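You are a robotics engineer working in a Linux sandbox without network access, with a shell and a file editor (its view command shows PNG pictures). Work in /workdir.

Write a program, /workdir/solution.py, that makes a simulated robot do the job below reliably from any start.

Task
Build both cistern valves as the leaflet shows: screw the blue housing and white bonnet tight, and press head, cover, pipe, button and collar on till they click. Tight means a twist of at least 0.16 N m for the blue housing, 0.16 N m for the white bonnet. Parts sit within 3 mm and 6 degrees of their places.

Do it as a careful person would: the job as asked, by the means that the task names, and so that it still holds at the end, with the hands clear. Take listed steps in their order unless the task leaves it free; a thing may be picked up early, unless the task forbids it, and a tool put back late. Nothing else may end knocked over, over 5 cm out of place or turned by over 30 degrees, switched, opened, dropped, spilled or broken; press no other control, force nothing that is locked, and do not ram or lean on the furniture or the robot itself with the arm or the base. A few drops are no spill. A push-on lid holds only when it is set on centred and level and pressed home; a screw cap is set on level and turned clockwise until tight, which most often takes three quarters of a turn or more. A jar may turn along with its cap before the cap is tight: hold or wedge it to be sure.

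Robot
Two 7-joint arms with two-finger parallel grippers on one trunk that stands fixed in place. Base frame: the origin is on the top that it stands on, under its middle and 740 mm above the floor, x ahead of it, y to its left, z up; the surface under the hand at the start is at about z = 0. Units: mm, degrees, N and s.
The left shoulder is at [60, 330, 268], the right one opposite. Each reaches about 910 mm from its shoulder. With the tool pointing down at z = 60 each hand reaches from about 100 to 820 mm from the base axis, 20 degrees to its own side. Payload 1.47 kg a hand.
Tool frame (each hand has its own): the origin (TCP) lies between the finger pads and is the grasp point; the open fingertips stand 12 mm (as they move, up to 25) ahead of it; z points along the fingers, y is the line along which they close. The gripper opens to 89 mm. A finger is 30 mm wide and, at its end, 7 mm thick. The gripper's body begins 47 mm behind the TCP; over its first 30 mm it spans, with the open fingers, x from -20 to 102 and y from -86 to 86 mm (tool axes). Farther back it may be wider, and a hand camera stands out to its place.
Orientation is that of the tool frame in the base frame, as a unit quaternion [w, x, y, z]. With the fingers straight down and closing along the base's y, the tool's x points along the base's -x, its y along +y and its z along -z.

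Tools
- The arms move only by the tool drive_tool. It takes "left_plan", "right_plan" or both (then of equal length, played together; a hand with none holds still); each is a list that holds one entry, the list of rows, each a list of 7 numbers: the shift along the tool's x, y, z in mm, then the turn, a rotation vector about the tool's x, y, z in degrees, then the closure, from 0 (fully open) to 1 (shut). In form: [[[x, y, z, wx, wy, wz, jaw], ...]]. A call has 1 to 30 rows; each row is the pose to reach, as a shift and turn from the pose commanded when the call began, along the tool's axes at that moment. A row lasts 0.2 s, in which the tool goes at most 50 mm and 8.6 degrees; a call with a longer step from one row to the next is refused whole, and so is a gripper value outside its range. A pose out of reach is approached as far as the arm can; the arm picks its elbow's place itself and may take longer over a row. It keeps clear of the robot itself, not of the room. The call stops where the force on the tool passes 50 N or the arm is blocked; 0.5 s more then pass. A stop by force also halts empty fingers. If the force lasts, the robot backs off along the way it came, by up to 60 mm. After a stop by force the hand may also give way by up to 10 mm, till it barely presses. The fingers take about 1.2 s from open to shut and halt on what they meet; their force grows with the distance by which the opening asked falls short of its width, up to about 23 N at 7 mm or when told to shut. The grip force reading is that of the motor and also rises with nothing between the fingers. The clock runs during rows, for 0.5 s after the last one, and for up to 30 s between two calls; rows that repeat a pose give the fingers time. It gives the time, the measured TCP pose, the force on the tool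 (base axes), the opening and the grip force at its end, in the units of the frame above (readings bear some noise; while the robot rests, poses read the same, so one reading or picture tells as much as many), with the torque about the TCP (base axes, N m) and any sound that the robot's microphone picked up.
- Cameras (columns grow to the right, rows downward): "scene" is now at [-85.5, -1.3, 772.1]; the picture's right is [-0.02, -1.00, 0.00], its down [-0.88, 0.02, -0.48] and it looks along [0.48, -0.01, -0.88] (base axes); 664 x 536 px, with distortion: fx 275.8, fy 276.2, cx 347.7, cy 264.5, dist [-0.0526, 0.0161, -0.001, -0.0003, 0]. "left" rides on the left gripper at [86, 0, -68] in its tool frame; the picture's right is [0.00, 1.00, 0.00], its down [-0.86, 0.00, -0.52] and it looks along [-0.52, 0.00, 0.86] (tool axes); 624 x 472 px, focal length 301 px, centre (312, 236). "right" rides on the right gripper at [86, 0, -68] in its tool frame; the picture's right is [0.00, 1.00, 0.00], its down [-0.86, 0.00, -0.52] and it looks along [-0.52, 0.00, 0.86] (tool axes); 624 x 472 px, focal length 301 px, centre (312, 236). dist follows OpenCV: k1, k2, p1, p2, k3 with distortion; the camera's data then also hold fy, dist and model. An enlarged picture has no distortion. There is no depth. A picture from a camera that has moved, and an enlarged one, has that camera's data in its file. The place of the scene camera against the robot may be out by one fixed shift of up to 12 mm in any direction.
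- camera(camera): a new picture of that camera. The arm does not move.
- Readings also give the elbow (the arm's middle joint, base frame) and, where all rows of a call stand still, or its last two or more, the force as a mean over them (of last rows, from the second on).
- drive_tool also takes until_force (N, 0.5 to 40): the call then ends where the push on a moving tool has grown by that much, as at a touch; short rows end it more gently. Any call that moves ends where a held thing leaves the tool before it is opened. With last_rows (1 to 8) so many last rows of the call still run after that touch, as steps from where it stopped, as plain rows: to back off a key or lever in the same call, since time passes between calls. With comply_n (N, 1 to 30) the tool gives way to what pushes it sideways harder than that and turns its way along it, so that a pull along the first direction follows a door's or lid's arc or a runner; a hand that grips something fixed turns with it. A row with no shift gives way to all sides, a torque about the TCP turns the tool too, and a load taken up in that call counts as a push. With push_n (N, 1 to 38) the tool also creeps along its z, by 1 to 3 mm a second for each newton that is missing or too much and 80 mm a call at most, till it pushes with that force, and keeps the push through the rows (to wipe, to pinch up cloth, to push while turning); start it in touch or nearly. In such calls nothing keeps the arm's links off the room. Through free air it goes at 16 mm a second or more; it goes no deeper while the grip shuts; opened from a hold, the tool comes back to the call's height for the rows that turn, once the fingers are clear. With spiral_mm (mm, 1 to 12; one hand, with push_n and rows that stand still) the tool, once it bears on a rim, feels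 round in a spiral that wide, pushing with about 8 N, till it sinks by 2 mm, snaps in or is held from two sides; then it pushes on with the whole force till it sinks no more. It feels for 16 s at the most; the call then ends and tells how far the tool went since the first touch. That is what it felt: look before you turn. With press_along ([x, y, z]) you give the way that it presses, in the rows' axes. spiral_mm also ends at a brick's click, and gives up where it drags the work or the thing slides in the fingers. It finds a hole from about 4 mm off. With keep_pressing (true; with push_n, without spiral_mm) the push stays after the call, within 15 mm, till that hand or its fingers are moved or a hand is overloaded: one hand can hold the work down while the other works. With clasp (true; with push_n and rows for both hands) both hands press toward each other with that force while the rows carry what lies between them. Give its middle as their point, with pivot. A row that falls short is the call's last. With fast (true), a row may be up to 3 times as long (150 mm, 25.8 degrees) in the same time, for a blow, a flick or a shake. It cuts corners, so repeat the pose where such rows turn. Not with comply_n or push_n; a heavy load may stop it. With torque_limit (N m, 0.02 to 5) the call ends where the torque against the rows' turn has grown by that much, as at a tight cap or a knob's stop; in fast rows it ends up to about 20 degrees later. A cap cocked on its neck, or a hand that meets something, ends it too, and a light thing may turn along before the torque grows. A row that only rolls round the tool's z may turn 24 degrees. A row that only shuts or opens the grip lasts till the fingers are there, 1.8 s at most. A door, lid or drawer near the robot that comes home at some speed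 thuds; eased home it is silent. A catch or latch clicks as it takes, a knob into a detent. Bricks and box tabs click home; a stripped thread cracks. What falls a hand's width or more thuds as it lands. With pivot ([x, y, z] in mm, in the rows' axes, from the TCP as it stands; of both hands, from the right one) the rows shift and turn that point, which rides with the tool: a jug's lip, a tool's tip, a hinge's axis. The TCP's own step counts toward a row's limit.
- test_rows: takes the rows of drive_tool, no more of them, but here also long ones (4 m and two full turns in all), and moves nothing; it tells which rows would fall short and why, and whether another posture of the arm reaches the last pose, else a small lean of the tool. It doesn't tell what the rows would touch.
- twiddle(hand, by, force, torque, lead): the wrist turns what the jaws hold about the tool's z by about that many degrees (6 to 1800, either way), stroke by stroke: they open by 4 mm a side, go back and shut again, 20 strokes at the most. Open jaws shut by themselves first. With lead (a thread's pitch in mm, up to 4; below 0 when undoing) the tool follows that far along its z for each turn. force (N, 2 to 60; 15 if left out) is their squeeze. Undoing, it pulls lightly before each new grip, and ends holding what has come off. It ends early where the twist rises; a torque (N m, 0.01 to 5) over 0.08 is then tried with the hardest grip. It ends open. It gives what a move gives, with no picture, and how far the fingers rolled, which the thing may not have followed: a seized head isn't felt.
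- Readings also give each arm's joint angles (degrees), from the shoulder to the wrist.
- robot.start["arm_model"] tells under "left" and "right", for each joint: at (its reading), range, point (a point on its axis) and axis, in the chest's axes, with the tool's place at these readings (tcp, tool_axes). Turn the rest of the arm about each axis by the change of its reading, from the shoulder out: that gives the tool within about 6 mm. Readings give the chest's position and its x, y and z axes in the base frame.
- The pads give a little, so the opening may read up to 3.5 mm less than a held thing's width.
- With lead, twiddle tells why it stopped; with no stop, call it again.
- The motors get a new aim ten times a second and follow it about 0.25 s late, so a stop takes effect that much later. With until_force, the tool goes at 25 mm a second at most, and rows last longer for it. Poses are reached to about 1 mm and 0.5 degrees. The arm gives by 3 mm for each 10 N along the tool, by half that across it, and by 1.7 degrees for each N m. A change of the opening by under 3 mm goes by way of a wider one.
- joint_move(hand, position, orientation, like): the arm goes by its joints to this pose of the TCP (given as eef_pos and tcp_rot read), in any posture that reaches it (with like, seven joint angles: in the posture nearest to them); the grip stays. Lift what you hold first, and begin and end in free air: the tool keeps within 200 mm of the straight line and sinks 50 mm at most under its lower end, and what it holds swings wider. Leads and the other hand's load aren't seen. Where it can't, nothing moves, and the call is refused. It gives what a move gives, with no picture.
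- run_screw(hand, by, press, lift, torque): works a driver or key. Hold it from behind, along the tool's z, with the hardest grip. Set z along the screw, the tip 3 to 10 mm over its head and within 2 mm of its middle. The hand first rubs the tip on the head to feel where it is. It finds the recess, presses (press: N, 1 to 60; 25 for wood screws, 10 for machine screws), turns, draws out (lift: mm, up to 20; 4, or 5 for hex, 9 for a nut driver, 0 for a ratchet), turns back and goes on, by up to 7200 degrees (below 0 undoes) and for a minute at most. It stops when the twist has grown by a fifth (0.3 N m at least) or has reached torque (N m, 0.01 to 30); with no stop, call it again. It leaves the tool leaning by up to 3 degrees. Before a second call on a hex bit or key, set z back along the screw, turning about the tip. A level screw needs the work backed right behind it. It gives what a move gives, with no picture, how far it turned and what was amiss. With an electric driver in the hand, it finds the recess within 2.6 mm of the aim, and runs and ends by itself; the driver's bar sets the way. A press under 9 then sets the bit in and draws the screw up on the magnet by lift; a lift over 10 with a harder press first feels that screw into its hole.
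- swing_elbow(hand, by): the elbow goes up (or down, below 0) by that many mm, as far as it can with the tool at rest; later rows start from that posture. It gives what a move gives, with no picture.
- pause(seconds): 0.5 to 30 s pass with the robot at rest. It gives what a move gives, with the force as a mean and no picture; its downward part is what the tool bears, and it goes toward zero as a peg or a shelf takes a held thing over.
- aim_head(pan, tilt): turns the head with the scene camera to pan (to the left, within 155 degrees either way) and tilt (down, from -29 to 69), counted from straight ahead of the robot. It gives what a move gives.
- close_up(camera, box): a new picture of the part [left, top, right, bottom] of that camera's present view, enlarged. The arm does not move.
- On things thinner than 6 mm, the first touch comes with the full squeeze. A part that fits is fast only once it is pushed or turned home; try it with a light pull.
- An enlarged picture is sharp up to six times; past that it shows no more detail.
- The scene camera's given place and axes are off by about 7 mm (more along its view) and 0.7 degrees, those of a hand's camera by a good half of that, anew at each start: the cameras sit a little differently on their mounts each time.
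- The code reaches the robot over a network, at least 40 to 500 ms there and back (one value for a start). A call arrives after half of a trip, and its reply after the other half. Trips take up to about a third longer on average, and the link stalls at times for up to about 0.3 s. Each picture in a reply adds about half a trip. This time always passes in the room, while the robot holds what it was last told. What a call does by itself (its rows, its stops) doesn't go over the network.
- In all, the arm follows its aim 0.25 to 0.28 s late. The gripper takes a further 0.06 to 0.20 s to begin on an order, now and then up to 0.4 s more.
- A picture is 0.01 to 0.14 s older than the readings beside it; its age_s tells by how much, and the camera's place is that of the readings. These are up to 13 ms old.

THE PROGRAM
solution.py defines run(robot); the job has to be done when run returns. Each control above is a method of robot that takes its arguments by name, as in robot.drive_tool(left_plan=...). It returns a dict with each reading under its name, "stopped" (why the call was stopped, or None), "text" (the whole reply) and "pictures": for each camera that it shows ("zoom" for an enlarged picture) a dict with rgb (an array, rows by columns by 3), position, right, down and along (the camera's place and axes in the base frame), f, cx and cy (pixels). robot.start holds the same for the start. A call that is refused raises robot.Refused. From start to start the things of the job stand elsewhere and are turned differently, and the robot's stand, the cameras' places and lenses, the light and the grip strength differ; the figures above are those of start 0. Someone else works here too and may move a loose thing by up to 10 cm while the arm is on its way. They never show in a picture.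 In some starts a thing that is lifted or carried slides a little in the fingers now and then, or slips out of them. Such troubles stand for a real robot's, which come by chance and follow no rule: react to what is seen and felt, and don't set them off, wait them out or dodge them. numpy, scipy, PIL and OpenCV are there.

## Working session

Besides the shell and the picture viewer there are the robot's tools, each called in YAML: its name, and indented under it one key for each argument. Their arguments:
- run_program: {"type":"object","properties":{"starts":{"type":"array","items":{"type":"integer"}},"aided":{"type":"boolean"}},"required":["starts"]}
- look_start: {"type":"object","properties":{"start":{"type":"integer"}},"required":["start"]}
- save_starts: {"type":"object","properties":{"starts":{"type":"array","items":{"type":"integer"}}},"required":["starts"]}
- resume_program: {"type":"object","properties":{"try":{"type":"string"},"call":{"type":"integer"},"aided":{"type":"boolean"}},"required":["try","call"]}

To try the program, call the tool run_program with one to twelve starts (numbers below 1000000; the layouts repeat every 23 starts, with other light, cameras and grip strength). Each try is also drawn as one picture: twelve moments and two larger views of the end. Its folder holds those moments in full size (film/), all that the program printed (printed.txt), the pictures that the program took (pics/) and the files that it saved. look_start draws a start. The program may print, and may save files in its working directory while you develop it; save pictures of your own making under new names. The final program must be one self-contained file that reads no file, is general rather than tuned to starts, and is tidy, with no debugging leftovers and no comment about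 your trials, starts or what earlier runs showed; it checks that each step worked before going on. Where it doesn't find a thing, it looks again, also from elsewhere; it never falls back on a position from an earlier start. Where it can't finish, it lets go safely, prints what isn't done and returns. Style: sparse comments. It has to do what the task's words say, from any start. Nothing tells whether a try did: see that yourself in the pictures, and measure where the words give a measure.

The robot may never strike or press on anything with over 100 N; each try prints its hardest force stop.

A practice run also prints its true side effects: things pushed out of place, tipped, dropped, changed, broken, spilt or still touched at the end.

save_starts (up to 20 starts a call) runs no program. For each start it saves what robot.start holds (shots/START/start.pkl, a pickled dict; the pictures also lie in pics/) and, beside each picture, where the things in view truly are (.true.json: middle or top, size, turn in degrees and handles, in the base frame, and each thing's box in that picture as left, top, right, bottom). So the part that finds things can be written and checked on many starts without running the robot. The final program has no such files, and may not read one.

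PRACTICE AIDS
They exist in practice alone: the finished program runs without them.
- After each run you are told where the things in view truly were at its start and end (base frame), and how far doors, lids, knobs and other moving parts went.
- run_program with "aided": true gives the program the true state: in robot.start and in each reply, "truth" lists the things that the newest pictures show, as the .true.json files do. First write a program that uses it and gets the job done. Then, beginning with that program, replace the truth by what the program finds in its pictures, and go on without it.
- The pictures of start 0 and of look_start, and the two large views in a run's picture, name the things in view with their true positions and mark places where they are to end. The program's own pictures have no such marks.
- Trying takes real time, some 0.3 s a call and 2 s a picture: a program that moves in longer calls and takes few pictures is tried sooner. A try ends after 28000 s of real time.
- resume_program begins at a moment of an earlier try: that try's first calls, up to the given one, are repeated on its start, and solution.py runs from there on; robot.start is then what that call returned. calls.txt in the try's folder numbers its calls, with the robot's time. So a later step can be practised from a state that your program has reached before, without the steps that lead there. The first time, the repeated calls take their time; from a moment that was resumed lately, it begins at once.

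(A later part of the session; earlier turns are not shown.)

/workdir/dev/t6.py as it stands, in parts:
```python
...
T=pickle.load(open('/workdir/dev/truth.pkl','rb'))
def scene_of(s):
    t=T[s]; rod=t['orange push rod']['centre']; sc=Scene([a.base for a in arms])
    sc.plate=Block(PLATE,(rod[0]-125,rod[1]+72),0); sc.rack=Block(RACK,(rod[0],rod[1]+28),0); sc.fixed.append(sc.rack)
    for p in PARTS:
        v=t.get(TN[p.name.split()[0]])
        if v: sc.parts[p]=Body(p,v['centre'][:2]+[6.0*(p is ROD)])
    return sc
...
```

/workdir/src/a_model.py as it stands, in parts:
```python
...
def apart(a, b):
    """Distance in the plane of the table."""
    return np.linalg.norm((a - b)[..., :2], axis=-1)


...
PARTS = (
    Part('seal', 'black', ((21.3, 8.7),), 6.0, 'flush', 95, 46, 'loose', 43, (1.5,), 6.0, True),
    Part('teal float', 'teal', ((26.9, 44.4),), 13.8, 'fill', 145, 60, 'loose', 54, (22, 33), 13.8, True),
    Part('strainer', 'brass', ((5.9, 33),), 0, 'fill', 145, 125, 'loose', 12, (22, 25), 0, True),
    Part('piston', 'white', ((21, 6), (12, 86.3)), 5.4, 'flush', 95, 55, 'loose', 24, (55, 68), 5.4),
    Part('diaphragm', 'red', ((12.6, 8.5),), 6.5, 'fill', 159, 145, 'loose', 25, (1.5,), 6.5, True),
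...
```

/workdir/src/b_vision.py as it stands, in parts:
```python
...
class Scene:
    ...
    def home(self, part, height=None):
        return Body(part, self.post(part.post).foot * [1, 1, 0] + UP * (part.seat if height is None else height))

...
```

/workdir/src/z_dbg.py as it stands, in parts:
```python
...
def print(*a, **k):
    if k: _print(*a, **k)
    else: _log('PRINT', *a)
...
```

```bash
cd /workdir; cat src/e_job.py
```

```text
# Stances as (bearing, radius, height, roll, tilt).
PARK = (50, 380, 340, 120, 0)
SURVEY = ((-40, 450, 360, 40, 15), (10, 400, 360, 20, 15), (-15, 380, 360, 105, 15),
          (30, 330, 360, 150, 15), (-45, 310, 360, 225, 15), (-20, 400, 360, 280, 15))
SECOND_SURVEY = ((35, 420, 330, 30, 20), (-10, 520, 340, 60, 20), (-35, 560, 340, 120, 20), (-60, 420, 330, 170, 20),
                 (-65, 290, 320, 260, 10), (0, 300, 320, 180, 10), (60, 300, 320, 140, 10))
TIGHT, STEPS_PER_PART = 0.22, 9
THREAD_PITCH, THREAD_LENGTH = 3.0, 9.0


class Job:
    def __init__(self, robot):
        self.link = Link(robot)
        self.arms = [Arm(self.link, name) for name in SIDE]
        self.scene = Scene([arm.base for arm in self.arms])
        self.hold, self.last_seen, self.secured = None, {}, set()

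    # Looking

    def look(self, arm, points=None):
        """A picture from the hand camera, enlarged on the points if there are any."""
        camera, pose = self.scene.cameras[arm.name], arm.pose()
        if points is None:
            picture = self.link.call('camera', camera=arm.name)['pictures'][arm.name]
        else:
            picture = self.link.call('close_up', camera=arm.name, box=arm.frame(points))['pictures']['zoom']
        return View(picture, camera, pose, arm.width)

    def close_look(self, arm, body, margin=12.0):
        return self.look(arm, np.concatenate([body.skin(15.0) + shift for shift in margin * np.r_[np.eye(3), -np.eye(3)]]))

    def survey(self, stances, arms):
        views = []
        for arm in arms:
            self.make_way(arm)
            for stance in stances:
                way = arm.over(arm.polar(*stance), 320)
                if arm.reaches(way):
                    arm.travel(way, STROKE)
                    views.append(self.look(arm))
        return views

    def circle(self, arm, spot, height, rolls=(250, 140, 30), points=None):
        """Pictures of a place from several sides."""
        self.make_way(arm)
        views = []
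        for roll in sorted(rolls, reverse=arm.read('joint angles')[6] > -40):
            yaw = arm.yaw_at(spot, roll)
            p = spot * [1, 1, 0] - 25 * heading(yaw) + height * UP
            p += heading(arm.bearing(p)) * (np.clip(arm.radius(p), 260, 600) - arm.radius(p))
            way = arm.over((p + arm.way_out((p, yaw, 0)), yaw, 0), height)
            if arm.reaches(way):
                arm.travel(way, STROKE)
                views.append(self.look(arm, points))
        return views

    def nearest_arm(self, point):
        return min(self.arms, key=lambda arm: abs(arm.radius(point) - 330))

    def explore(self):
        scene, views = self.scene, []
        for stances in (SURVEY, SECOND_SURVEY):
            views += self.survey(stances, self.arms)
            if scene.find_fixture(views):
                break
        else:
            raise Setback('the fixture was not found')
        outline = np.concatenate([thing.skin(20.0) for thing in scene.fixture()])
        outline += 25 * unit(outline - scene.plate.middle)
        close = [view for arm in self.arms[::-1] for view in self.circle(arm, scene.plate.middle, 290, points=outline)]
        scene.calibrate(views + close)
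        scene.find_furniture(views)
        scene.find_missing(views)
        if len(scene.parts) < len(PARTS):
            views += self.survey(SECOND_SURVEY, self.arms)
            scene.find_missing(views)
        scene.calibrate(views + close)

    def lose(self, part, where):
        self.scene.parts.pop(part, None)
        self.last_seen[part] = where

    def search(self, part):
        """Looks for a part round the place where it was last seen, and then everywhere."""
        scene, views = self.scene, []
        spot = self.last_seen.get(part, scene.plate.middle)
        arms = sorted(self.arms, key=lambda arm: arm is not self.nearest_arm(spot))
        for more in (lambda: self.circle(arms[0], spot, 310), lambda: self.survey(SURVEY, arms), lambda: self.survey(SECOND_SURVEY, arms)):
            views += more()
            if scene.find(part, views) or scene.find_on_post(part, views):
                return
            if scene.find(part, views, fallen=True):
                spot = scene.parts.pop(part).middle
                close = self.circle(self.nearest_arm(spot), spot, scene.ceiling() + 50)
                if scene.find(part, close, fallen=True):
                    return
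                views += close
        raise Setback(f'the {part.name} was not found')

    def check_neighbours(self, arm, part):
        """Finds again any loose part that is no longer where it stood."""
        scene, view = self.scene, self.look(arm)
        gone = [body for other, body in scene.parts.items() if other is not part and not scene.is_started(other) and scene.denies(body, view)]
        for body in gone:
            self.lose(body.shape, body.middle)
        for body in gone:
            self.search(body.shape)
        if gone:
            raise Setback('things have been moved')

    def inspect(self, arm, part):
        """Notes where on its post the part sits."""
        scene = self.scene
        region = np.concatenate([scene.home(part, z).skin(15.0) for z in (part.seat - 10, part.seat + 25)])
        region += 10 * unit((region - scene.home(part).foot) * [1, 1, 0])
        views = [self.look(arm, region)]
        if not (scene.find_on_post(part, views) and scene.is_home(part)):
            views += self.circle(arm, scene.home(part).foot, scene.ceiling() + 65, points=region)
            if not scene.find_on_post(part, views):
                self.lose(part, scene.home(part).foot)

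    # Moving

    def park(self, arm):
        stance = arm.polar(*PARK)
        if np.linalg.norm(arm.pose()[0] - stance[0]) > 15:
            self.rise(arm)
            arm.travel(arm.over(stance, 300))
        if abs(arm.read('joint angles')[2]) > 40:
            arm.straighten()

    def make_way(self, arm):
        for other in self.arms:
            if other is not arm:
                self.park(other)
        self.rise(arm)

    def planner(self, part=None):
        return Planner(self.scene, self.arms, part, self.make_way)

    def rise(self, arm):
        if self.scene.plate:
            hold = self.hold if self.hold and self.hold.arm is arm else None
            climbs = self.planner(hold and hold.part).climbs(arm, arm.stance(), hold)
            if np.linalg.norm(climbs[0][-1][0] - arm.pose()[0]) > 11:
                arm.travel(climbs[0] if len(climbs) == 1 or arm.reaches(climbs[0]) else climbs[1])

    def gripping(self, hold):
        return abs(hold.arm.width - hold.part.width + 0.8) < 3.2

    def keep(self):
        """Makes sure that the part is still between the fingers."""
        hold = self.hold
        if not self.gripping(hold):
            raise Setback(f'the {hold.part.name} has left the fingers')

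    def release(self, opening):
        hold, self.hold = self.hold, None
        self.scene.parts[hold.part] = hold.body()
        hold.arm.grip(opening)

    def withdraw(self, arm, part):
        """Straight up, till the fingers are over the part and whatever it sits on."""
        body, (p, _, tilt) = self.scene.parts[part], arm.stance()
        top = max(thing.skin(20.0)[:, 2].max() for thing in self.scene.things() if isinstance(thing, Body) and apart(thing.middle, body.middle) < 8)
        arm.go(p + UP * max(top + 15 + hand_drop(tilt, 18) - p[2], 15))

    # Picking and placing

    def pick(self, move, planner):
        hold, scene = move.hold, self.scene
        arm, part, (p, R) = hold.arm, hold.part, pose_of(move.stance)
        body = scene.parts[part]
        arm.travel(planner.way(arm, move.climb), move.opening)
        self.check_neighbours(arm, part)
        seen = scene.confirm(body, self.close_look(arm, body, 18))
        if not seen:
            self.lose(part, body.middle)
            raise Setback(f'the {part.name} is not where it was')
        scene.parts[part] = seen
        if np.linalg.norm(seen.middle - body.middle) > 3.5 or angle(seen.axis, body.axis) > 6:
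            raise Setback(f'the {part.name} has shifted')
        p = p + seen.middle - body.middle
        if not arm.go(p + 12 * UP, R, step=20) or not arm.go(p + 2 * UP, R, until_force=12):
            raise Setback(f'the hand met something beside the {part.name}')
        arm.go(p, R)
        arm.grip(0)
        self.hold = hold.seen_at(seen)
        del scene.parts[part]
        self.keep()

    def check_hold(self):
        """Measures how the part sits in the fingers."""
        self.keep()
        hold = self.hold
        seen = self.scene.track(hold.body(), self.close_look(hold.arm, hold.body(), 16), hold.arm.pose()[1])
        if seen:
            self.hold = hold.seen_at(seen)

    def carry(self, goal):
        """Brings the held part over its goal. Returns the tool's pose there and the opening to let go with."""
        arm, planner = self.hold.arm, self.planner(self.hold.part)
        move = planner.placing(self.hold, goal)
        if not move:
            raise Setback(f'the {self.hold.part.name} cannot be put down from this grip')
        arm.travel(planner.way(arm, move.climb, self.hold))
        self.check_hold()
        return *move.pose(self.hold), move.opening

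    def set_down(self, goal):
        arm, part = self.hold.arm, self.hold.part
        p, R, opening = self.carry(goal)
        arm.go(p - 4 * UP, R, step=3, until_force=3)
        self.keep()
        self.release(opening)
        body = self.scene.parts[part]
        self.scene.parts[part] = Body(part, body.foot * [1, 1, 0]) if goal == 'stand' else body.moved(-body.skin()[:, 2].min() * UP)
        self.withdraw(arm, part)

    def press(self, force, way=-UP, rows=4, **options):
        arm = self.hold.arm
        arm.still(rows, push_n=force, press_along=(arm.pose()[1].T @ way).tolist(), **options)
        self.keep()

    def lower(self, height):
        """Slides the held part down its post till its foot is at that height. It feels round only on a rim."""
        arm, part = self.hold.arm, self.hold.part
        spirals = [3, 3, 6]

        def left():
            return self.hold.body().foot[2] - height

        for _ in range(8):
            arm.go(arm.pose()[0] - (left() + 0.5) * UP, step=5, until_force=5)
            self.keep()
            stop = left()
            if stop > 2.5:
                self.press(5)
            if left() > max(stop - 3, 2.5):
                self.check_hold()
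                if left() < min(7.5, part.entry - part.seat - 3):
                    return
                if not spirals:
                    break
                self.press(7, rows=1, spiral_mm=spirals.pop(0))
            if left() < -5:
                break
            if left() < 2.5:
                return
        raise Setback(f'the {part.name} did not go on')

    def click(self):
        """Presses the held part home. Where no snap is heard, a light pull tells whether it is fast."""
        for force in (9, 13, 17):
            if 'snap' not in self.link.heard:
                self.press(force)
        height = self.hold.body().foot[2]
        if 'snap' not in self.link.heard:
            self.press(2.5, UP, rows=1)
        if self.hold.body().foot[2] < height + 3:
            self.secured.add(self.hold.part)

    def tighten(self):
        arm, part = self.hold.arm, self.hold.part
        for _ in range(4):
            reply = self.link.call('twiddle', hand=arm.name, by=720, force=20, torque=TIGHT, lead=THREAD_PITCH)
            arm.jaw = arm.closure(arm.width)
            if 'torque asked' in reply['text']:
                self.secured.add(part)
            if 'stopped' in reply['text']:
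                return

    def fit(self, started=False):
        """Puts the held part on its post, makes it fast and lets go."""
        arm, part = self.hold.arm, self.hold.part
        opening = part.width + 10
        if not started:
            p, R, opening = self.carry('post')
            arm.settle(p + (part.entry - part.seat + 6) * UP, R)
        self.lower(part.seat + THREAD_LENGTH * (part.joint == 'screw'))
        if part is SPRING:
            arm.settle(arm.pose()[0] + (self.scene.home(part).foot - self.hold.body().foot) * [1, 1, 0])
        if part.joint == 'click':
            self.click()
        if part.joint == 'screw' and self.hold.square:
            self.tighten()
        self.release(max(opening, arm.width))
        self.withdraw(arm, part)
        self.inspect(arm, part)

    # The job

    def step(self, part):
        scene = self.scene
        if part not in scene.parts:
            return self.search(part)
        body, planner = scene.parts[part], self.planner(part)
        if scene.is_started(part) and (move := planner.picking(body, 'post', square=part.joint == 'screw')):
            self.pick(move, planner)
            return self.fit(started=True)
        can_stand = part is not ROD
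        goals = ['post'] * (body.lean < 35 or not can_stand) + ['stand'] * can_stand + ['lie'] * (body.lean >= 35)
        for goal in goals:
            if move := planner.picking(body, goal):
                self.pick(move, planner)
                move.hold.arm.travel(move.climb)
                return self.fit() if goal == 'post' else self.set_down(goal)
        raise Setback(f'no grip on the {part.name} was found')

    def let_go(self):
        """Sets the held part down on a free spot or, failing that, on whatever is under it."""
        hold = self.hold
        hold.arm.still(3)
        for goal in ('stand', 'lie'):
            try:
                if self.hold and self.gripping(hold):
                    self.set_down(goal)
            except Setback as setback:
                print(setback)
        if self.hold:
            if self.gripping(hold):
                hold.arm.go(hold.arm.pose()[0] - hold.body().skin()[:, 2].min() * UP, step=8, until_force=3)
            self.hold = None
            self.lose(hold.part, hold.body().middle)
            hold.arm.grip(hold.part.width + 10)

    def recover(self):
        """Gets the hands empty and clear after a setback."""
        if self.hold:
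            self.let_go()
        for arm in self.arms:
            try:
                self.rise(arm)
            except Setback:
                arm.straighten()

    def undone(self):
        return [part for part in PARTS if not (self.scene.is_home(part) and (part.joint == 'loose' or part in self.secured))]

    def build(self):
        tries = dict.fromkeys(PARTS, STEPS_PER_PART)
        while (undone := self.undone()) and tries[part := undone[0]]:
            tries[part] -= 1
            self.link.heard.clear()
            try:
                self.step(part)
            except Setback as setback:
                print(f'{part.name}: {setback}')
                self.recover()
            if 'pop' in self.link.heard:
                self.secured -= {other for other in PARTS if other.joint == 'click' and other.post == part.post}

    def run(self):
        try:
            self.explore()
            self.build()
            for arm in self.arms:
                self.park(arm)
        except Setback as setback:
            print(setback)
        left = [part.name for part in self.undone()] if self.scene.plate else ['all']
        print('Not done: ' + ', '.join(left) if left else 'Both valves are built.')


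def run(robot):
    Job(robot).run()
```

```bash
cd /workdir; cat src/z_rec.py src/z_dbg.py src/x_pull.py; cat dev/sum.sh dev/lg.sh dev/ed.py dev/t6.py dev/rec.py dev/pic.py; ls runs; nproc
```

```text
import pickle as _pickle, time as _time
class Recorder:
    def __init__(s, robot):
        s._r = robot; s.start = robot.start; s.Refused = robot.Refused; s.tag = ''; s.truth = {}; s.t0 = _time.time()
        s._f = open('rec.pkl', 'wb'); s._put('start', {}, robot.start); s.n = 0
    def _put(s, name, k, r):
        for t in r.get('truth') or []: s.truth[t['name']] = dict(t, when=r.get('time_s'))
        r = dict(r)
        if r.get('pictures'):
            r['pictures'] = {c: dict(p, rgb=cv2.imencode('.png', p['rgb'])[1].tobytes()) for c, p in r['pictures'].items()}
        _pickle.dump((name, k, r, s.tag), s._f); s._f.flush()
    def __getattr__(s, name):
        def f(**k):
            s.n += 1
            try: r = getattr(s._r, name)(**k)
            except s.Refused as e:
                s._put(name, k, {'refused': str(e)}); print('   [refused]', name, e); raise
            s._put(name, k, r); return r
        return f


def _fmt(x):
    if isinstance(x, Body): return f'<{x.shape.name} {x.foot.round(1).tolist()} lean {x.lean:.1f}>'
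    if isinstance(x, Hold): return f'<hold {x.arm.name} {x.foot.round(1).tolist()} {x.lean:.1f}>'
    if isinstance(x, Move): return f'<move {_fmt(x.hold)} {_fmt(x.stance)} open {x.opening} c{len(x.climb or [])}>'
    if isinstance(x, (Part, Arm)): return x.name
    if isinstance(x, np.ndarray): return str(x.round(1).tolist()) if x.size < 7 else 'arr'
    if isinstance(x, (float, np.floating)): return f'{x:.2f}'
    if isinstance(x, (tuple, list)): return '(' + ' '.join(_fmt(y) for y in x) + ')' if len(x) < 5 else f'[{len(x)}]'
    if isinstance(x, (View, Planner)): return '.'
    return str(x)
_TN = {'seal':'black flush seal','piston':'white piston','yellow':'yellow float','teal':'teal float','diaphragm':'red diaphragm','strainer':'brass strainer','housing':'blue housing','head':'grey valve head','button':'chrome push button','collar':'button collar','bonnet':'white bonnet','cover':'green cover','pipe':'purple refill pipe','spring':'button spring','rod':'orange push rod'}
_S = dict(depth=0, rec=None, job=None, out=None)
def _log(*a):
    if _S['out']: print(f"{_S['rec'].n:4d} {_S['job'].link.state['time_s']:6.1f}" + ' ' * _S['depth'], *a, file=_S['out'], flush=True)
def _truth(part):
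    t = _S['rec'].truth.get(_TN[part.name.split()[0]])
    return '' if not t else f" TRUE {t['centre'][:2]} z{t['foot_top_z']} tilt {t['tilt']}"
def _wrap(cls, name, before=False):
    f = getattr(cls, name)
    def g(self, *a, **k):
        if before: _log('>', name, *map(_fmt, a))
        _S['depth'] += 1; t = _time.time()
        try: r = f(self, *a, **k)
        except Setback as e:
            _S['depth'] -= 1; _log('!', name, e); raise
        _S['depth'] -= 1; extra = ''; job = _S['job']
        if name in ('confirm', 'track'):
            extra = ' ag' + _fmt(agreement(r or a[0], [a[1]], self.things(a[0].shape) if name == 'confirm' else [])) + _truth(a[0].shape); a = a[:1]
        if name in ('find', 'find_on_post'):
            b = self.parts.get(a[0]); extra = (_fmt(b) + ' ag' + _fmt(agreement(b, a[1], self.things(a[0]))) if b else '') + _truth(a[0])
        if name in ('press', 'lower', 'pick', 'tighten', 'click') and job.hold:
            arm = job.hold.arm; extra = f"{_fmt(job.hold.body())} F{arm.read('contact_force')} w{arm.width} g{arm.read('grip_force')}"
        if name == 'calibrate': extra = ' '.join(str(c.mount.round(2).tolist()) for c in self.cameras.values()) + _fmt(self.plate.middle) + _fmt(self.plate.yaw)
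        if name in ('picking', 'placing'): extra = f'refusals {len(self.refusals)}'
        if not before or extra or r is not None: _log('<' if before else '=', name, *([] if before else map(_fmt, a)), *([k] if k and name == 'press' else []), '->', _fmt(r), extra, f'({_time.time() - t:.0f}s)' if _time.time() - t > 3 else '')
        return r
    setattr(cls, name, g)
for _n in 'step search pick set_down fit tighten recover circle survey'.split(): _wrap(Job, _n, True)
for _n in 'press lower click'.split(): _wrap(Job, _n)
for _n in 'find find_on_post confirm track calibrate find_fixture'.split(): _wrap(Scene, _n)
for _n in 'picking placing'.split(): _wrap(Planner, _n)
_wrap(Arm, 'straighten')
_call = Link.call
def _call2(self, control, **k):
    if _S['out'] and _time.time() - _S['rec'].t0 > 2400: raise SystemError('dev time cap')
    r = _call(self, control, **k)
    if _S['out']:
        lines = [l for l in r['text'].split('\n') if not l.startswith(('left_', 'right_', 'chest', 'head', 'time_s', 'taken', 'stops so far')) and 'every row is in' not in l and 'joints allow' not in l]
        if lines and control not in ('camera', 'close_up'): _log('#', control, ' | '.join(lines)[:260])
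    return r
Link.call = _call2
_print = print
def print(*a, **k):
    if k: _print(*a, **k)
    else: _log('PRINT', *a)
def run(robot):
    rec = Recorder(robot); job = Job(rec); _S.update(rec=rec, job=job, out=open('log.txt', 'w'))
    try: job.run()
    except Exception:
        import traceback; _log(traceback.format_exc()); _print('CRASH')
    _log('END', [p.name for p in job.undone()], f'real {_time.time() - rec.t0:.0f}'); _print(len(job.undone()), 'undone')

_click = Job.click
def _click2(self):
    _click(self)
    _log('PULLTEST'); self.press(2.5, UP, rows=1)
Job.click = _click2
#!/bin/sh
for d in runs/$1_*; do [ -f $d/log.txt ] || continue; echo "== $d: $(grep -E 'heard|> step' $d/log.txt | grep -oE 'step \w+|heard: [a-z, ]*' | sed 's/step //; s/heard: /*/' | tr '\n' ' ') spirals $(grep -c spiral_mm $d/log.txt) circles $(grep -c '> circle' $d/log.txt)"; grep -E 'PRINT|Error|leant|would meet.*approached|out of reach' $d/log.txt | grep -v 'Both valves' | cut -c1-190; done
#!/bin/sh
# usage: lg.sh run from [n]
grep -E '^ *[0-9]+ +[0-9]+\.[0-9] ' runs/$1/log.txt | awk -v p="$2" '$0~p{f=1} f' | sed -e 's/[a-z]* joints allow a turn about the tool.s z of: [^]]*]//' -e '/# drive_tool *$/d' -e 's/the commanded pose.*//' -e 's/the force on the tool changed by as much as was asked/UNTIL/' | cut -c1-${4:-210} | head -${3:-60}
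def sub(p,pairs):
    p='/workdir/src/'+p+'.py'; s=open(p).read()
    for a,b in pairs:
        assert a in s,(p,a[:70])
        s=s.replace(a,b)
    open(p,'w').write(s)
def between(p,a,b,new):
    p='/workdir/src/'+p+'.py'; s=open(p).read(); i=s.index(a); j=s.index(b,i) if b else len(s)
    open(p,'w').write(s[:i]+new+s[j:])
import sys,pickle,time
sys.path.insert(0,'/workdir/dev')
from rec import load,TN
for f in ('a_model','b_vision','c_arm','d_plan','e_job'): exec(open(f'/workdir/src/{f}.py').read())
exec(open('/workdir/src/z_dbg.py').read().split('_TN =')[0])
class Fake:
    Refused=KeyError
    def __init__(s,start): s.start=start
    def test_rows(s,**k): return {'text':'every row is in reach'}
link=Link(Fake(next(load('/workdir/runs/014_start3'))[2])); arms=[Arm(link,n) for n in SIDE]
T=pickle.load(open('/workdir/dev/truth.pkl','rb'))
def scene_of(s):
    t=T[s]; rod=t['orange push rod']['centre']; sc=Scene([a.base for a in arms])
    sc.plate=Block(PLATE,(rod[0]-125,rod[1]+72),0); sc.rack=Block(RACK,(rod[0],rod[1]+28),0); sc.fixed.append(sc.rack)
    for p in PARTS:
        v=t.get(TN[p.name.split()[0]])
        if v: sc.parts[p]=Body(p,v['centre'][:2]+[6.0*(p is ROD)])
    return sc
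if __name__=='__main__':
  for s in map(int,sys.argv[1:]):
    sc=scene_of(s)
    for p in PARTS:
        if p in sc.parts:
            t=time.time(); pl=Planner(sc,arms,p,lambda a:0); m=pl.picking(sc.parts[p],'post'); t=time.time()-t
            g=m and min(hand_gaps(pl.cloud,pose_of(m.stance),(p.width,m.opening)))
            if not m or g<4 or t>6 or abs(m.hold.lean)>25: print(s,p.name,_fmt(m),g and round(g,1),round(t,1),flush=True)
        sc.parts[p]=sc.home(p)
import pickle,cv2,numpy as np,glob
def load(path,decode=True):
    if not path.endswith('.pkl'): path+='/rec.pkl'
    f=open(path,'rb')
    while True:
        try: name,k,r,tag=pickle.load(f)
        except (EOFError,pickle.UnpicklingError): return
        if decode: dec(r)
        yield name,k,r,tag
def dec(r):
    for p in (r.get('pictures') or {}).values():
        if isinstance(p['rgb'],bytes): p['rgb']=cv2.imdecode(np.frombuffer(p['rgb'],np.uint8),1)
    return r
TN={'seal':'black flush seal','piston':'white piston','yellow':'yellow float','teal':'teal float','diaphragm':'red diaphragm','strainer':'brass strainer','housing':'blue housing','head':'grey valve head','button':'chrome push button','collar':'button collar','bonnet':'white bonnet','cover':'green cover','pipe':'purple refill pipe','spring':'button spring','rod':'orange push rod'}
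"""pic.py cols scale run:call ... -> /tmp/m.png"""
import sys; sys.path.insert(0,'/workdir/dev')
from rec import *; from mont import mont
ims=[];lab=[]
for a in sys.argv[3:]:
    run,ids=a.split(':'); ids=[int(x) for x in ids.split(',')]; got={}
    for i,(name,k,r,tag) in enumerate(load('/workdir/runs/'+run,False)):
        if r.get('pictures'):
            for w in ids:
                if i<=w: got[w]=(i,r)
        if i>max(ids): break
    for w in ids:
        i,r=got[w]; dec(r); ims.append(list(r['pictures'].values())[0]['rgb']); lab.append(f'{run} {i}')
mont(ims,int(sys.argv[1]),scale=float(sys.argv[2]),labels=lab)
002_start0
003_start0
004_start0
005_start0
006_start0
007_start0
008_start0
009_start0
010_start0
011_start0
012_start0
013_start0
014_start1
014_start3
014_start8
015_start0
015_start1
015_start12
015_start14
015_start3
015_start8
016_start3
017_start3
018_start0
018_start1
018_start12
018_start2
018_start3
018_start8
019_start1
019_start12
019_start3
019_start4
019_start5
019_start6
019_start7
019_start8
2
```

View /workdir/start0/pics/000_scene.png

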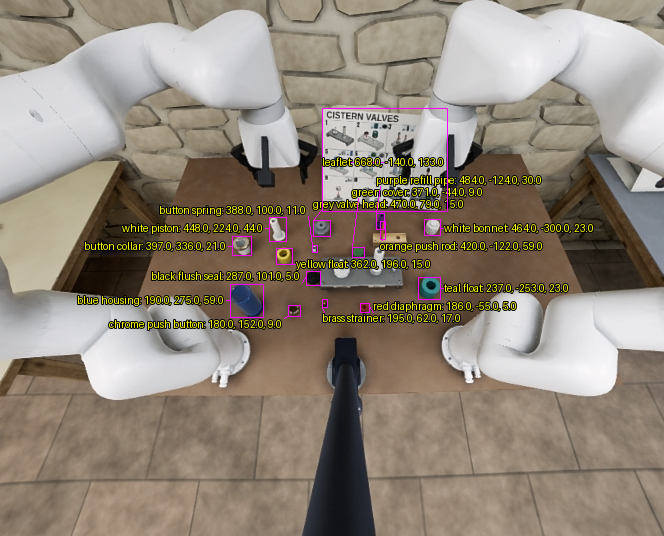

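```bash
cd /workdir; dev/sum.sh 019; for d in runs/019_*; do grep -A1 PULLTEST $d/log.txt | grep press | cut -c1-170; echo; done | head -60; ls runs/019_start3 runs/019_start3/film
```

```text
== runs/019_start1: seal teal strainer piston diaphragm yellow bonnet housing cover *snap  head *snap  pipe *snap rod spring button button button button button button button button button  spirals 2 circles 6
 353  655.0 PRINT button: the button is not where it was
 368  675.9 PRINT button: the button is not where it was
 383  696.9 PRINT button: the button is not where it was
 398  718.2 PRINT button: the button is not where it was
 413  739.1 PRINT button: the button is not where it was
 416  744.5 PRINT Not done: button, collar
== runs/019_start12: seal teal strainer piston diaphragm yellow bonnet housing cover *snap head *snap  pipe *snap  rod spring button *snap collar *thud  collar collar collar collar collar collar collar collar  spirals 3 circles 6
 374  755.6 PRINT collar: stopped in row 13 (left hand): the held thing left the tool; the commanded pose is now the measured one
 390  778.7 PRINT collar: the collar has shifted
 400  791.1 PRINT collar: the collar has left the fingers
 421  824.0 PRINT collar: the collar has left the fingers
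 442  857.0 PRINT collar: the collar has left the fingers
 455  880.1 PRINT Not done: collar
== runs/019_start3: seal teal strainer piston diaphragm yellow bonnet housing cover *snap head *snap pipe *snap  rod spring button *thud  button button *snap collar *snap  spirals 0 circles 3
 271  652.5   # drive_tool left hand out of reach, approached as far as the arm can: row 1 (row 1: joint 2, 4 at its end (1 is at the shoulder); short by 3.0 mm and 1.0 degrees)
 377  827.8 PRINT button: stopped in row 11 (left hand): the held thing left the tool; the commanded pose is now the measured one
== runs/019_start4: seal teal strainer piston diaphragm yellow bonnet housing cover *snap  head *snap pipe *snap  rod spring button *snap collar *snap  spirals 2 circles 2
== runs/019_start5: seal teal strainer piston diaphragm yellow bonnet housing cover *snap head *snap  pipe pipe pipe *snap rod spring button *snap collar *snap  spirals 1 circles 3
 288  627.3 PRINT pipe: stopped in row 4 (right hand): the held thing left the tool; the commanded pose is now the measured one
== runs/019_start6: seal teal teal teal strainer piston diaphragm yellow bonnet housing cover *snap head *snap pipe pipe pipe *snap  rod spring button *snap collar *snap   spirals 1 circles 3
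  92  141.3 PRINT teal float: the teal float is not where it was
 309  657.7 PRINT pipe: stopped in row 3 (right hand): the force on the tool passed its limit at 50 N (the readings are from after the stop); the commanded pose is now the measured one
 327  680.1 PRINT pipe: the pipe has shifted
== runs/019_start7: seal teal strainer piston diaphragm yellow bonnet housing cover cover cover cover cover cover cover cover cover  spirals 1 circles 2
 235  521.5 PRINT cover: no grip on the cover was found
 236  553.2 PRINT cover: no grip on the cover was found
 236  553.2 PRINT cover: no grip on the cover was found
 236  553.2 PRINT cover: no grip on the cover was found
 236  553.2 PRINT cover: no grip on the cover was found
 236  553.2 PRINT cover: no grip on the cover was found
 236  553.2 PRINT cover: no grip on the cover was found
 236  553.2 PRINT cover: no grip on the cover was found
 236  553.2 PRINT cover: no grip on the cover was found
    if _S['out'] and _time.time() - _S['rec'].t0 > 2400: raise SystemError('dev time cap')
SystemError: dev time cap
== runs/019_start8: seal teal strainer piston diaphragm yellow bonnet housing housing cover *snap head *snap pipe *snap rod spring button *snap collar *snap  spirals 0 circles 3
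 244  515.3   = press 2.50 [0.0, 0.0, 1.0] {'rows': 1} -> None <cover [295.0, 155.9, 169.0] lean 0.3> F[5.8, -1.9, -2.6] w37.6 g27.6 
 266  543.7   = press 2.50 [0.0, 0.0, 1.0] {'rows': 1} -> None <head [294.7, 260.7, 139.7] lean 0.1> F[0.7, -0.5, -3.1] w56.8 g26.9 
 302  588.0   = press 2.50 [0.0, 0.0, 1.0] {'rows': 1} -> None <pipe [294.6, 100.6, 29.9] lean 0.2> F[3.1, -0.4, 0.0] w17.8 g27.4 

 241  558.5   = press 2.50 [0.0, 0.0, 1.0] {'rows': 1} -> None <cover [294.7, 4.5, 168.8] lean 0.2> F[-1.0, -4.4, -1.3] w37.6 g20.4 
 265  591.6   = press 2.50 [0.0, 0.0, 1.0] {'rows': 1} -> None <head [294.6, 109.1, 139.1] lean 1.3> F[1.1, -0.4, -2.9] w56.3 g20.0 
 299  652.8   = press 2.50 [0.0, 0.0, 1.0] {'rows': 1} -> None <pipe [295.2, -50.2, 29.8] lean 0.2> F[0.6, -0.4, -3.0] w17.6 g20.6 
 359  734.6   = press 2.50 [0.0, 0.0, 1.0] {'rows': 1} -> None <button [295.8, 109.8, 193.0] lean 0.2> F[-0.1, 0.3, 0.3] w29.1 g20.8 

 259  616.5   = press 2.50 [0.0, 0.0, 1.0] {'rows': 1} -> None <cover [194.9, 55.0, 169.3] lean 0.3> F[-0.2, 5.0, -1.9] w37.7 g26.5 
 283  670.5   = press 2.50 [0.0, 0.0, 1.0] {'rows': 1} -> None <head [194.5, 159.3, 140.3] lean 0.3> F[1.0, -1.7, -2.2] w56.8 g26.8 
 313  727.8   = press 2.50 [0.0, 0.0, 1.0] {'rows': 1} -> None <pipe [194.9, 0.1, 29.9] lean 0.4> F[5.5, 2.3, -2.6] w17.6 g27.1 
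 408  875.5   = press 2.50 [0.0, 0.0, 1.0] {'rows': 1} -> None <button [194.4, 159.0, 192.8] lean 0.1> F[0.4, -0.4, 1.3] w29.6 g26.3 
 431  909.9   = press 2.50 [0.0, 0.0, 1.0] {'rows': 1} -> None <collar [195.4, 159.9, 160.0] lean 0.3> F[-2.2, -1.6, -2.4] w50.5 g25.2 

 252  588.3   = press 2.50 [0.0, 0.0, 1.0] {'rows': 1} -> None <cover [295.0, -45.4, 169.0] lean 0.2> F[0.6, 0.9, -2.6] w37.6 g25.7 
 274  617.7   = press 2.50 [0.0, 0.0, 1.0] {'rows': 1} -> None <head [294.9, 60.4, 140.1] lean 0.1> F[2.9, -3.6, -1.0] w56.3 g25.2 
 300  690.0   = press 2.50 [0.0, 0.0, 1.0] {'rows': 1} -> None <pipe [294.8, -100.0, 29.9] lean 0.5> F[1.1, 1.5, -2.8] w17.8 g26.1 
 362  777.1   = press 2.50 [0.0, 0.0, 1.0] {'rows': 1} -> None <button [294.3, 61.2, 192.4] lean 0.2> F[0.6, -0.4, 3.6] w29.2 g25.0 
 383  807.8   = press 2.50 [0.0, 0.0, 1.0] {'rows': 1} -> None <collar [295.4, 60.8, 159.9] lean 0.1> F[0.0, -0.6, -1.9] w50.9 g25.4 

 252  548.7   = press 2.50 [0.0, 0.0, 1.0] {'rows': 1} -> None <cover [294.6, -45.5, 167.8] lean 0.1> F[4.0, -2.4, -1.0] w38.1 g27.2 
 273  573.2   = press 2.50 [0.0, 0.0, 1.0] {'rows': 1} -> None <head [295.1, 59.9, 140.4] lean 0.4> F[1.4, -1.8, -4.6] w56.9 g27.4 
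 321  714.8   = press 2.50 [0.0, 0.0, 1.0] {'rows': 1} -> None <pipe [294.6, -99.9, 30.1] lean 0.1> F[1.4, -2.9, -2.8] w17.6 g27.6 
 388  810.5   = press 2.50 [0.0, 0.0, 1.0] {'rows': 1} -> None <button [294.8, 59.4, 192.8] lean 0.7> F[-0.2, -0.5, 2.8] w29.2 g27.8 
 408  835.0   = press 2.50 [0.0, 0.0, 1.0] {'rows': 1} -> None <collar [295.2, 60.4, 160.2] lean 0.2> F[2.8, 1.1, -2.0] w51.6 g27.3 

 273  582.2   = press 2.50 [0.0, 0.0, 1.0] {'rows': 1} -> None <cover [294.9, -144.2, 169.2] lean 0.2> F[-3.7, -2.7, -0.8] w38.0 g27.4 (3s)
 294  613.8   = press 2.50 [0.0, 0.0, 1.0] {'rows': 1} -> None <head [295.1, -39.9, 140.4] lean 0.4> F[1.8, -4.0, -1.3] w57.0 g27.4 
 351  712.3   = press 2.50 [0.0, 0.0, 1.0] {'rows': 1} -> None <pipe [295.1, -200.2, 30.1] lean 0.6> F[0.6, -0.5, -3.2] w17.6 g28.1 
 415  797.0   = press 2.50 [0.0, 0.0, 1.0] {'rows': 1} -> None <button [295.1, -39.2, 192.9] lean 0.6> F[0.6, -2.0, 2.6] w29.1 g27.4 
 434  821.3   = press 2.50 [0.0, 0.0, 1.0] {'rows': 1} -> None <collar [295.5, -39.7, 160.0] lean 0.2> F[0.7, 0.1, -4.9] w50.8 g26.6 


 272  513.0   = press 2.50 [0.0, 0.0, 1.0] {'rows': 1} -> None <cover [244.7, -194.4, 167.6] lean 0.2> F[-0.5, -0.4, -0.2] w38.1 g27.8 
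 293  538.2   = press 2.50 [0.0, 0.0, 1.0] {'rows': 1} -> None <head [244.9, -90.1, 140.2] lean 0.1> F[0.7, -2.5, -0.4] w55.3 g27.2 
 316  571.0   = press 2.50 [0.0, 0.0, 1.0] {'rows': 1} -> None <pipe [245.2, -250.5, 30.0] lean 0.2> F[5.0, 0.0, -1.5] w17.6 g27.6 
 380  647.3   = press 2.50 [0.0, 0.0, 1.0] {'rows': 1} -> None <button [245.5, -91.0, 192.5] lean 0.6> F[-0.2, 0.5, 3.1] w29.2 g27.8 
 401  668.5   = press 2.50 [0.0, 0.0, 1.0] {'rows': 1} -> None <collar [245.0, -90.3, 159.8] lean 0.4> F[3.3, 0.5, 0.3] w50.4 g25.5 

runs/019_start3:
calls.txt
film
film.png
log.txt
pics
printed.txt
rec.pkl
solution.py

runs/019_start3/film:
00_0s.png
01_23s.png
02_62s.png
03_86s.png
04_136s.png
05_175s.png
06_243s.png
07_302s.png
08_466s.png
09_647s.png
10_841s.png
11_922s.png
```

```bash
cd /workdir; cat > /tmp/d1.py <<'EOF'
import sys; sys.path.insert(0,'/workdir/dev')
from t6 import *
sc=scene_of(12)
for p in PARTS:
    if p.name=='diaphragm': break
    sc.parts[p]=sc.home(p)
b=sc.parts[p]; print(b.foot, sc.rack.middle, sc.plate.middle)
for q,o in sc.parts.items():
    if apart(o.foot,b.foot)<90: print(q.name,o.foot,apart(o.foot,b.foot)-q.radius-p.radius)
print(T[12]['orange push rod'], T[12]['red diaphragm'])
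EOF
python3 /tmp/d1.py; dev/lg.sh 019_start12 'step diaphragm' 12
```

```text
[440.  49.   0.] [420.   6.  11.] [295.    50.    14.65]
diaphragm [440.  49.   0.] -25.2
rod [420. -22.   6.] 57.2631344236401
{'name': 'orange push rod', 'centre': [420.0, -22.0, 59.0], 'size': [8.0, 8.0, 106.0], 'yaw': -90.0, 'tilt': 0, 'foot_top_z': [6.0, 112.0], 'box': [350, 147, 364, 173]} {'name': 'red diaphragm', 'centre': [440.0, 49.0, 5.0], 'size': [25.0, 25.0, 9.0], 'yaw': -178.0, 'tilt': 0, 'foot_top_z': [0.0, 9.0], 'box': [388, 152, 406, 169]}
 141  239.1 > step diaphragm
 144  241.0   = placing <hold left [0.0, 0.0, 26.6] 0.0> post -> <move <hold left [0.0, 0.0, 26.6] 0.0> ([295.4, 4.3, 171.6] 55.87 0.00) open 41 c2> refusals 0 
 144  241.0  = picking <diaphragm [440.7, 48.6, 0.0] lean 0.0> post -> <move <hold left [0.0, 0.0, 26.6] 0.0> ([440.7, 48.6, 26.6] 43.52 0.00) open 41 c2> refusals 0 
 144  241.0  > pick <move <hold left [0.0, 0.0, 26.6] 0.0> ([440.7, 48.6, 26.6] 43.52 0.00) open 41 c2> .
 147  244.2   = confirm <diaphragm [440.7, 48.6, 0.0] lean 0.0> -> <diaphragm [440.4, 48.7, 0.0] lean 0.0>  ag(0.92 0.78 1.00) TRUE [440.0, 49.0] z[0.0, 9.0] tilt 0 
 151  250.5  < pick -> None <diaphragm [440.8, 48.3, 0.0] lean 0.2> F[1.0, 0.3, -0.3] w24.4 g21.1 (7s)
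 152  252.3  > fit
 153  252.3   = placing <hold left [-0.7, 0.0, 26.7] 0.1> post -> <move <hold left [-0.7, 0.0, 26.7] 0.1> ([295.1, 3.8, 171.7] 55.87 0.08) open 41 c2> refusals 0 
 155  254.6   = track <diaphragm [296.2, 4.0, 178.7] lean 0.1> -> None  ag(0.67 0.32 1.00) TRUE [297.0, 4.0] z[178.0, 188.0] tilt 1 
 157  258.6    # drive_tool stopped in row 5 (left hand): UNTIL; 
 157  258.6   = lower 145.00 -> None <diaphragm [295.9, 4.8, 144.9] lean 0.1> F[0.4, 0.0, 1.1] w24.4 g21.1 
 160  261.1   = find_on_post diaphragm (.) -> True <diaphragm [296.4, 5.3, 144.5] lean 0.0> ag(0.90 0.66 0.93) TRUE [296.0, 5.0] z[145.0, 154.0] tilt 0 
```

```bash
cd /workdir; cat dev/t4.py | head -60; cat dev/t5.py; cat dev/cases.py
```

```text
exec(open('/workdir/dev/t3.py').read().split("if __name__")[0])
for f in ('c_arm','d_plan','e_job'): exec(open(f'/workdir/src/{f}.py').read())
exec(open('/workdir/src/z_dbg.py').read().split('_TN =')[0])
class Fake:
    Refused=KeyError
    def __init__(s,start): s.start=start
    def test_rows(s,**k): return {'text':'every row is in reach'}
for run in sys.argv[1:]:
    sc,S,Rg,truth=survey(run)
    link=Link(Fake(next(load(run))[2])); arms=[Arm(link,n) for n in SIDE]
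    for p in PARTS:
        if p in sc.parts:
            t=time.time(); pl=Planner(sc,arms,p,lambda a:0); m=pl.picking(sc.parts[p],'post'); n=m and pl.placing(m.hold,'post'); print(p.name,_fmt(m),m and (_fmt(n.stance),len(n.climb)),round(time.time()-t,1))
        sc.parts[p]=sc.home(p)
import sys,pickle,time
for f in ('a_model','b_vision'): exec(open(f'/workdir/src/{f}.py').read())
def pic(p): return dict(p,rgb=cv2.imdecode(np.frombuffer(p['rgb'],np.uint8),1))
sc=Scene([np.array([60,330,0.]),np.array([60,-330,0.])]); n=0; t0=time.time()
for f in sys.argv[1:]:
  for run,i,(name,foot,lean,true,tilt),zoom,wide,mount,p,q,w in pickle.load(open(f'/workdir/dev/track_{f}.pkl','rb')):
    cam=Camera(); cam.mount=np.array(mount); R=Rotation.from_quat(q[1:]+q[:1]).as_matrix(); View(pic(wide),cam,(np.array(p),R),w); v=View(pic(zoom),cam,(np.array(p),R),w)
    b=Body(PART[name],foot); r=sc.track(b,v,R); e=np.array(true)-foot; n+=1
    if r or np.abs(e).max()>2: print(run,i,name,'true',e.round(1),tilt,'seen',r and ((r.foot-b.foot).round(1),round(r.lean,1)))
print(n,time.time()-t0)
"""collect (kind, part, predicted foot, truth, picture, mount, pose, width) for track / confirm / find_on_post lines"""
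import re,sys,glob,ast,pickle,numpy as np
sys.path.insert(0,'/workdir/dev')
from rec import *
out=[]
for d in sorted(glob.glob(f'/workdir/runs/{sys.argv[1]}_*')):
    want={}; mounts=None
    for l in open(d+'/log.txt'):
        if '= calibrate' in l: mounts=dict(zip(('left','right'),[ast.literal_eval(x) for x in re.findall(r'\[[^\]]*,[^\]]*,[^\]]*,[^\]]*,[^\]]*\]',l)]))
        m=re.search(r'^ *(\d+).*= track <(.*?) (\[.*?\]) lean (\S+)> -> .*TRUE (\[.*?\]) z(\[.*?\]) tilt (\d+)',l)
        if m: want[int(m[1])]=(m[2],ast.literal_eval(m[3]),float(m[4]),ast.literal_eval(m[5])+ast.literal_eval(m[6])[:1],int(m[7]))
    state=None; wide={}
    for i,(name,k,r,tag) in enumerate(load(d,False)):
        if 'left_eef_pos' in r: state=r
        if name=='camera': wide[k['camera']]=r['pictures'][k['camera']]
        if i in want:
            a=k['camera']; out.append((d[-10:],i,want[i],r['pictures']['zoom'],wide[a],mounts[a],state[a+'_eef_pos'],state[a+'_tcp_rot'],state[a+'_gripper_width']))
pickle.dump(out,open(f'/workdir/dev/track_{sys.argv[1]}.pkl','wb')); print(len(out))
```

```bash
cd /workdir; python3 dev/pic.py 3 0.8 019_start7:3,9,12 019_start12:3,9,12; dev/lg.sh 019_start7 'calibrate' 30 200
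```

```text
  62   86.5 = calibrate [18] -> None [-1.94, -2.83, 0.39, -0.06, -0.13, -0.16] [2.48, 1.61, 2.18, -0.16, -0.12, -0.12][294.3, -49.8, 14.6]-0.09 
  62   86.5 = find housing [12] False -> True <housing [176.9, 11.8, 0.0] lean 0.0> ag(0.91 0.69 3.46) TRUE [178.0, 12.0] z[0.0, 118.0] tilt 0 
  62   86.5 = find teal float [12] False -> True <teal float [221.5, -235.3, 0.0] lean 0.0> ag(0.96 0.63 7.54) TRUE [223.0, -235.0] z[0.0, 45.0] tilt 0 
  62   86.5 = find yellow float [12] False -> True <yellow float [400.3, 140.0, 0.0] lean 0.0> ag(0.97 0.82 9.00) TRUE [401.0, 140.0] z[0.0, 30.0] tilt 0 
  62   86.5 = find seal [12] False -> True <seal [366.9, 66.7, 0.0] lean 0.0> ag(0.85 0.61 8.55) TRUE [367.0, 67.0] z[0.0, 9.0] tilt 0 
  62   86.5 = find cover [12] False -> True <cover [360.5, -77.7, 0.0] lean 0.0> ag(0.88 0.69 7.28) TRUE [363.0, -78.0] z[0.0, 18.0] tilt 0 
  62   86.5 = find pipe [12] False -> True <pipe [514.8, -36.4, 0.0] lean 0.0> ag(0.89 0.87 6.93) TRUE [516.0, -36.0] z[0.0, 60.0] tilt 0 
  62   86.5 = find diaphragm [12] False -> True <diaphragm [301.1, -299.6, 0.0] lean 0.0> ag(0.93 0.83 9.00) TRUE [302.0, -300.0] z[0.0, 9.0] tilt 0 
  62   86.5 = find strainer [12] False -> True <strainer [254.6, -378.8, 0.0] lean 0.0> ag(0.88 0.56 6.00) TRUE [256.0, -379.0] z[0.0, 34.0] tilt 0 
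  62   86.5 = find rod [12] False -> True <rod [419.1, -121.6, 6.0] lean 0.0> ag(0.86 0.76 6.60) TRUE [420.0, -122.0] z[6.0, 112.0] tilt 0 
  62   86.5 = find head [12] False -> True <head [397.5, 283.1, 0.0] lean 0.0> ag(0.94 0.78 8.57) TRUE [398.0, 283.0] z[0.0, 30.0] tilt 0 
  62   86.5 = find bonnet [12] False -> True <bonnet [384.0, -287.0, 0.0] lean 0.0> ag(0.90 0.78 8.36) TRUE [385.0, -287.0] z[0.0, 46.0] tilt 0 
  62   86.5 = find piston [12] False -> True <piston [146.5, 214.6, 0.0] lean 0.0> ag(0.89 0.58 5.23) TRUE [148.0, 214.0] z[0.0, 87.0] tilt 0 
  62   86.5 = find spring [12] False -> True <spring [212.9, -145.5, 0.0] lean 0.0> ag(0.64 0.82 8.00) TRUE [215.0, -145.0] z[0.0, 22.0] tilt 0 
  62   86.5 = find collar [12] False -> True <collar [288.7, 115.3, 0.0] lean 0.0> ag(0.81 0.69 7.96) TRUE [289.0, 115.0] z[0.0, 42.0] tilt 0 
  62   86.5 = find button [12] False -> True <button [302.7, 373.4, 0.0] lean 0.0> ag(0.89 0.43 6.77) TRUE [303.0, 374.0] z[0.0, 18.0] tilt 0 
  62   86.5 = calibrate [18] -> None [-1.74, -2.87, 0.72, -0.07, -0.1, -0.16] [2.16, 1.76, 2.47, -0.19, -0.18, -0.12][294.3, -49.7, 14.6]-0.09 (9s)
  62   86.5 > step seal
  64   86.5   = placing <hold left [0.0, 0.0, 25.3] 0.0> post -> <move <hold left [0.0, 0.0, 25.3] 0.0> ([294.4, 10.3, 71.3] 56.25 0.00) open 59 c2> refusals 0 
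  64   86.5  = picking <seal [366.8, 66.8, 0.0] lean 0.0> post -> <move <hold left [0.0, 0.0, 25.3] 0.0> ([366.8, 66.8, 25.3] 9.37 0.00) open 59 c2> refusals 0 (8s)
  64   86.5  > pick <move <hold left [0.0, 0.0, 25.3] 0.0> ([366.8, 66.8, 25.3] 9.37 0.00) open 59 c2> .
  68  107.8   = confirm <seal [366.8, 66.8, 0.0] lean 0.0> -> <seal [366.4, 66.6, 0.0] lean 0.0>  ag(0.82 0.78 0.68) TRUE [367.0, 67.0] z[0.0, 9.0] tilt 0 
  72  113.4  < pick -> None <seal [366.4, 66.4, 0.0] lean 0.1> F[-0.4, 0.3, 0.1] w42.6 g27.2 (9s)
  73  115.2  > fit
  74  115.2   = placing <hold left [-0.3, 0.0, 25.4] 0.0> post -> <move <hold left [-0.3, 0.0, 25.4] 0.0> ([294.2, 10.0, 71.4] 56.25 0.01) open 59 c2> refusals 0 
  76  117.8   = track <seal [292.6, 9.5, 114.6] lean 0.1> -> None  ag(0.50 0.72 1.00) TRUE [293.0, 11.0] z[114.0, 125.0] tilt 1 
  78  120.7    # drive_tool stopped in row 4 (left hand): UNTIL; 
  79  122.2    = press 5 -> None <seal [294.8, 10.1, 94.0] lean 0.1> F[-1.1, -2.9, 4.3] w42.6 g25.8 
  80  122.2    = track <seal [294.8, 10.1, 94.0] lean 0.1> -> None  ag(0.68 0.77 1.00) TRUE [295.0, 11.0] z[93.0, 103.0] tilt 1 
  81  128.8     # drive_tool the left tool went since the first touch: [-0.3, -0.8, -47.7] | stopped in row 1 (left hand): it sank and bears again, or is held from two sides; 
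```

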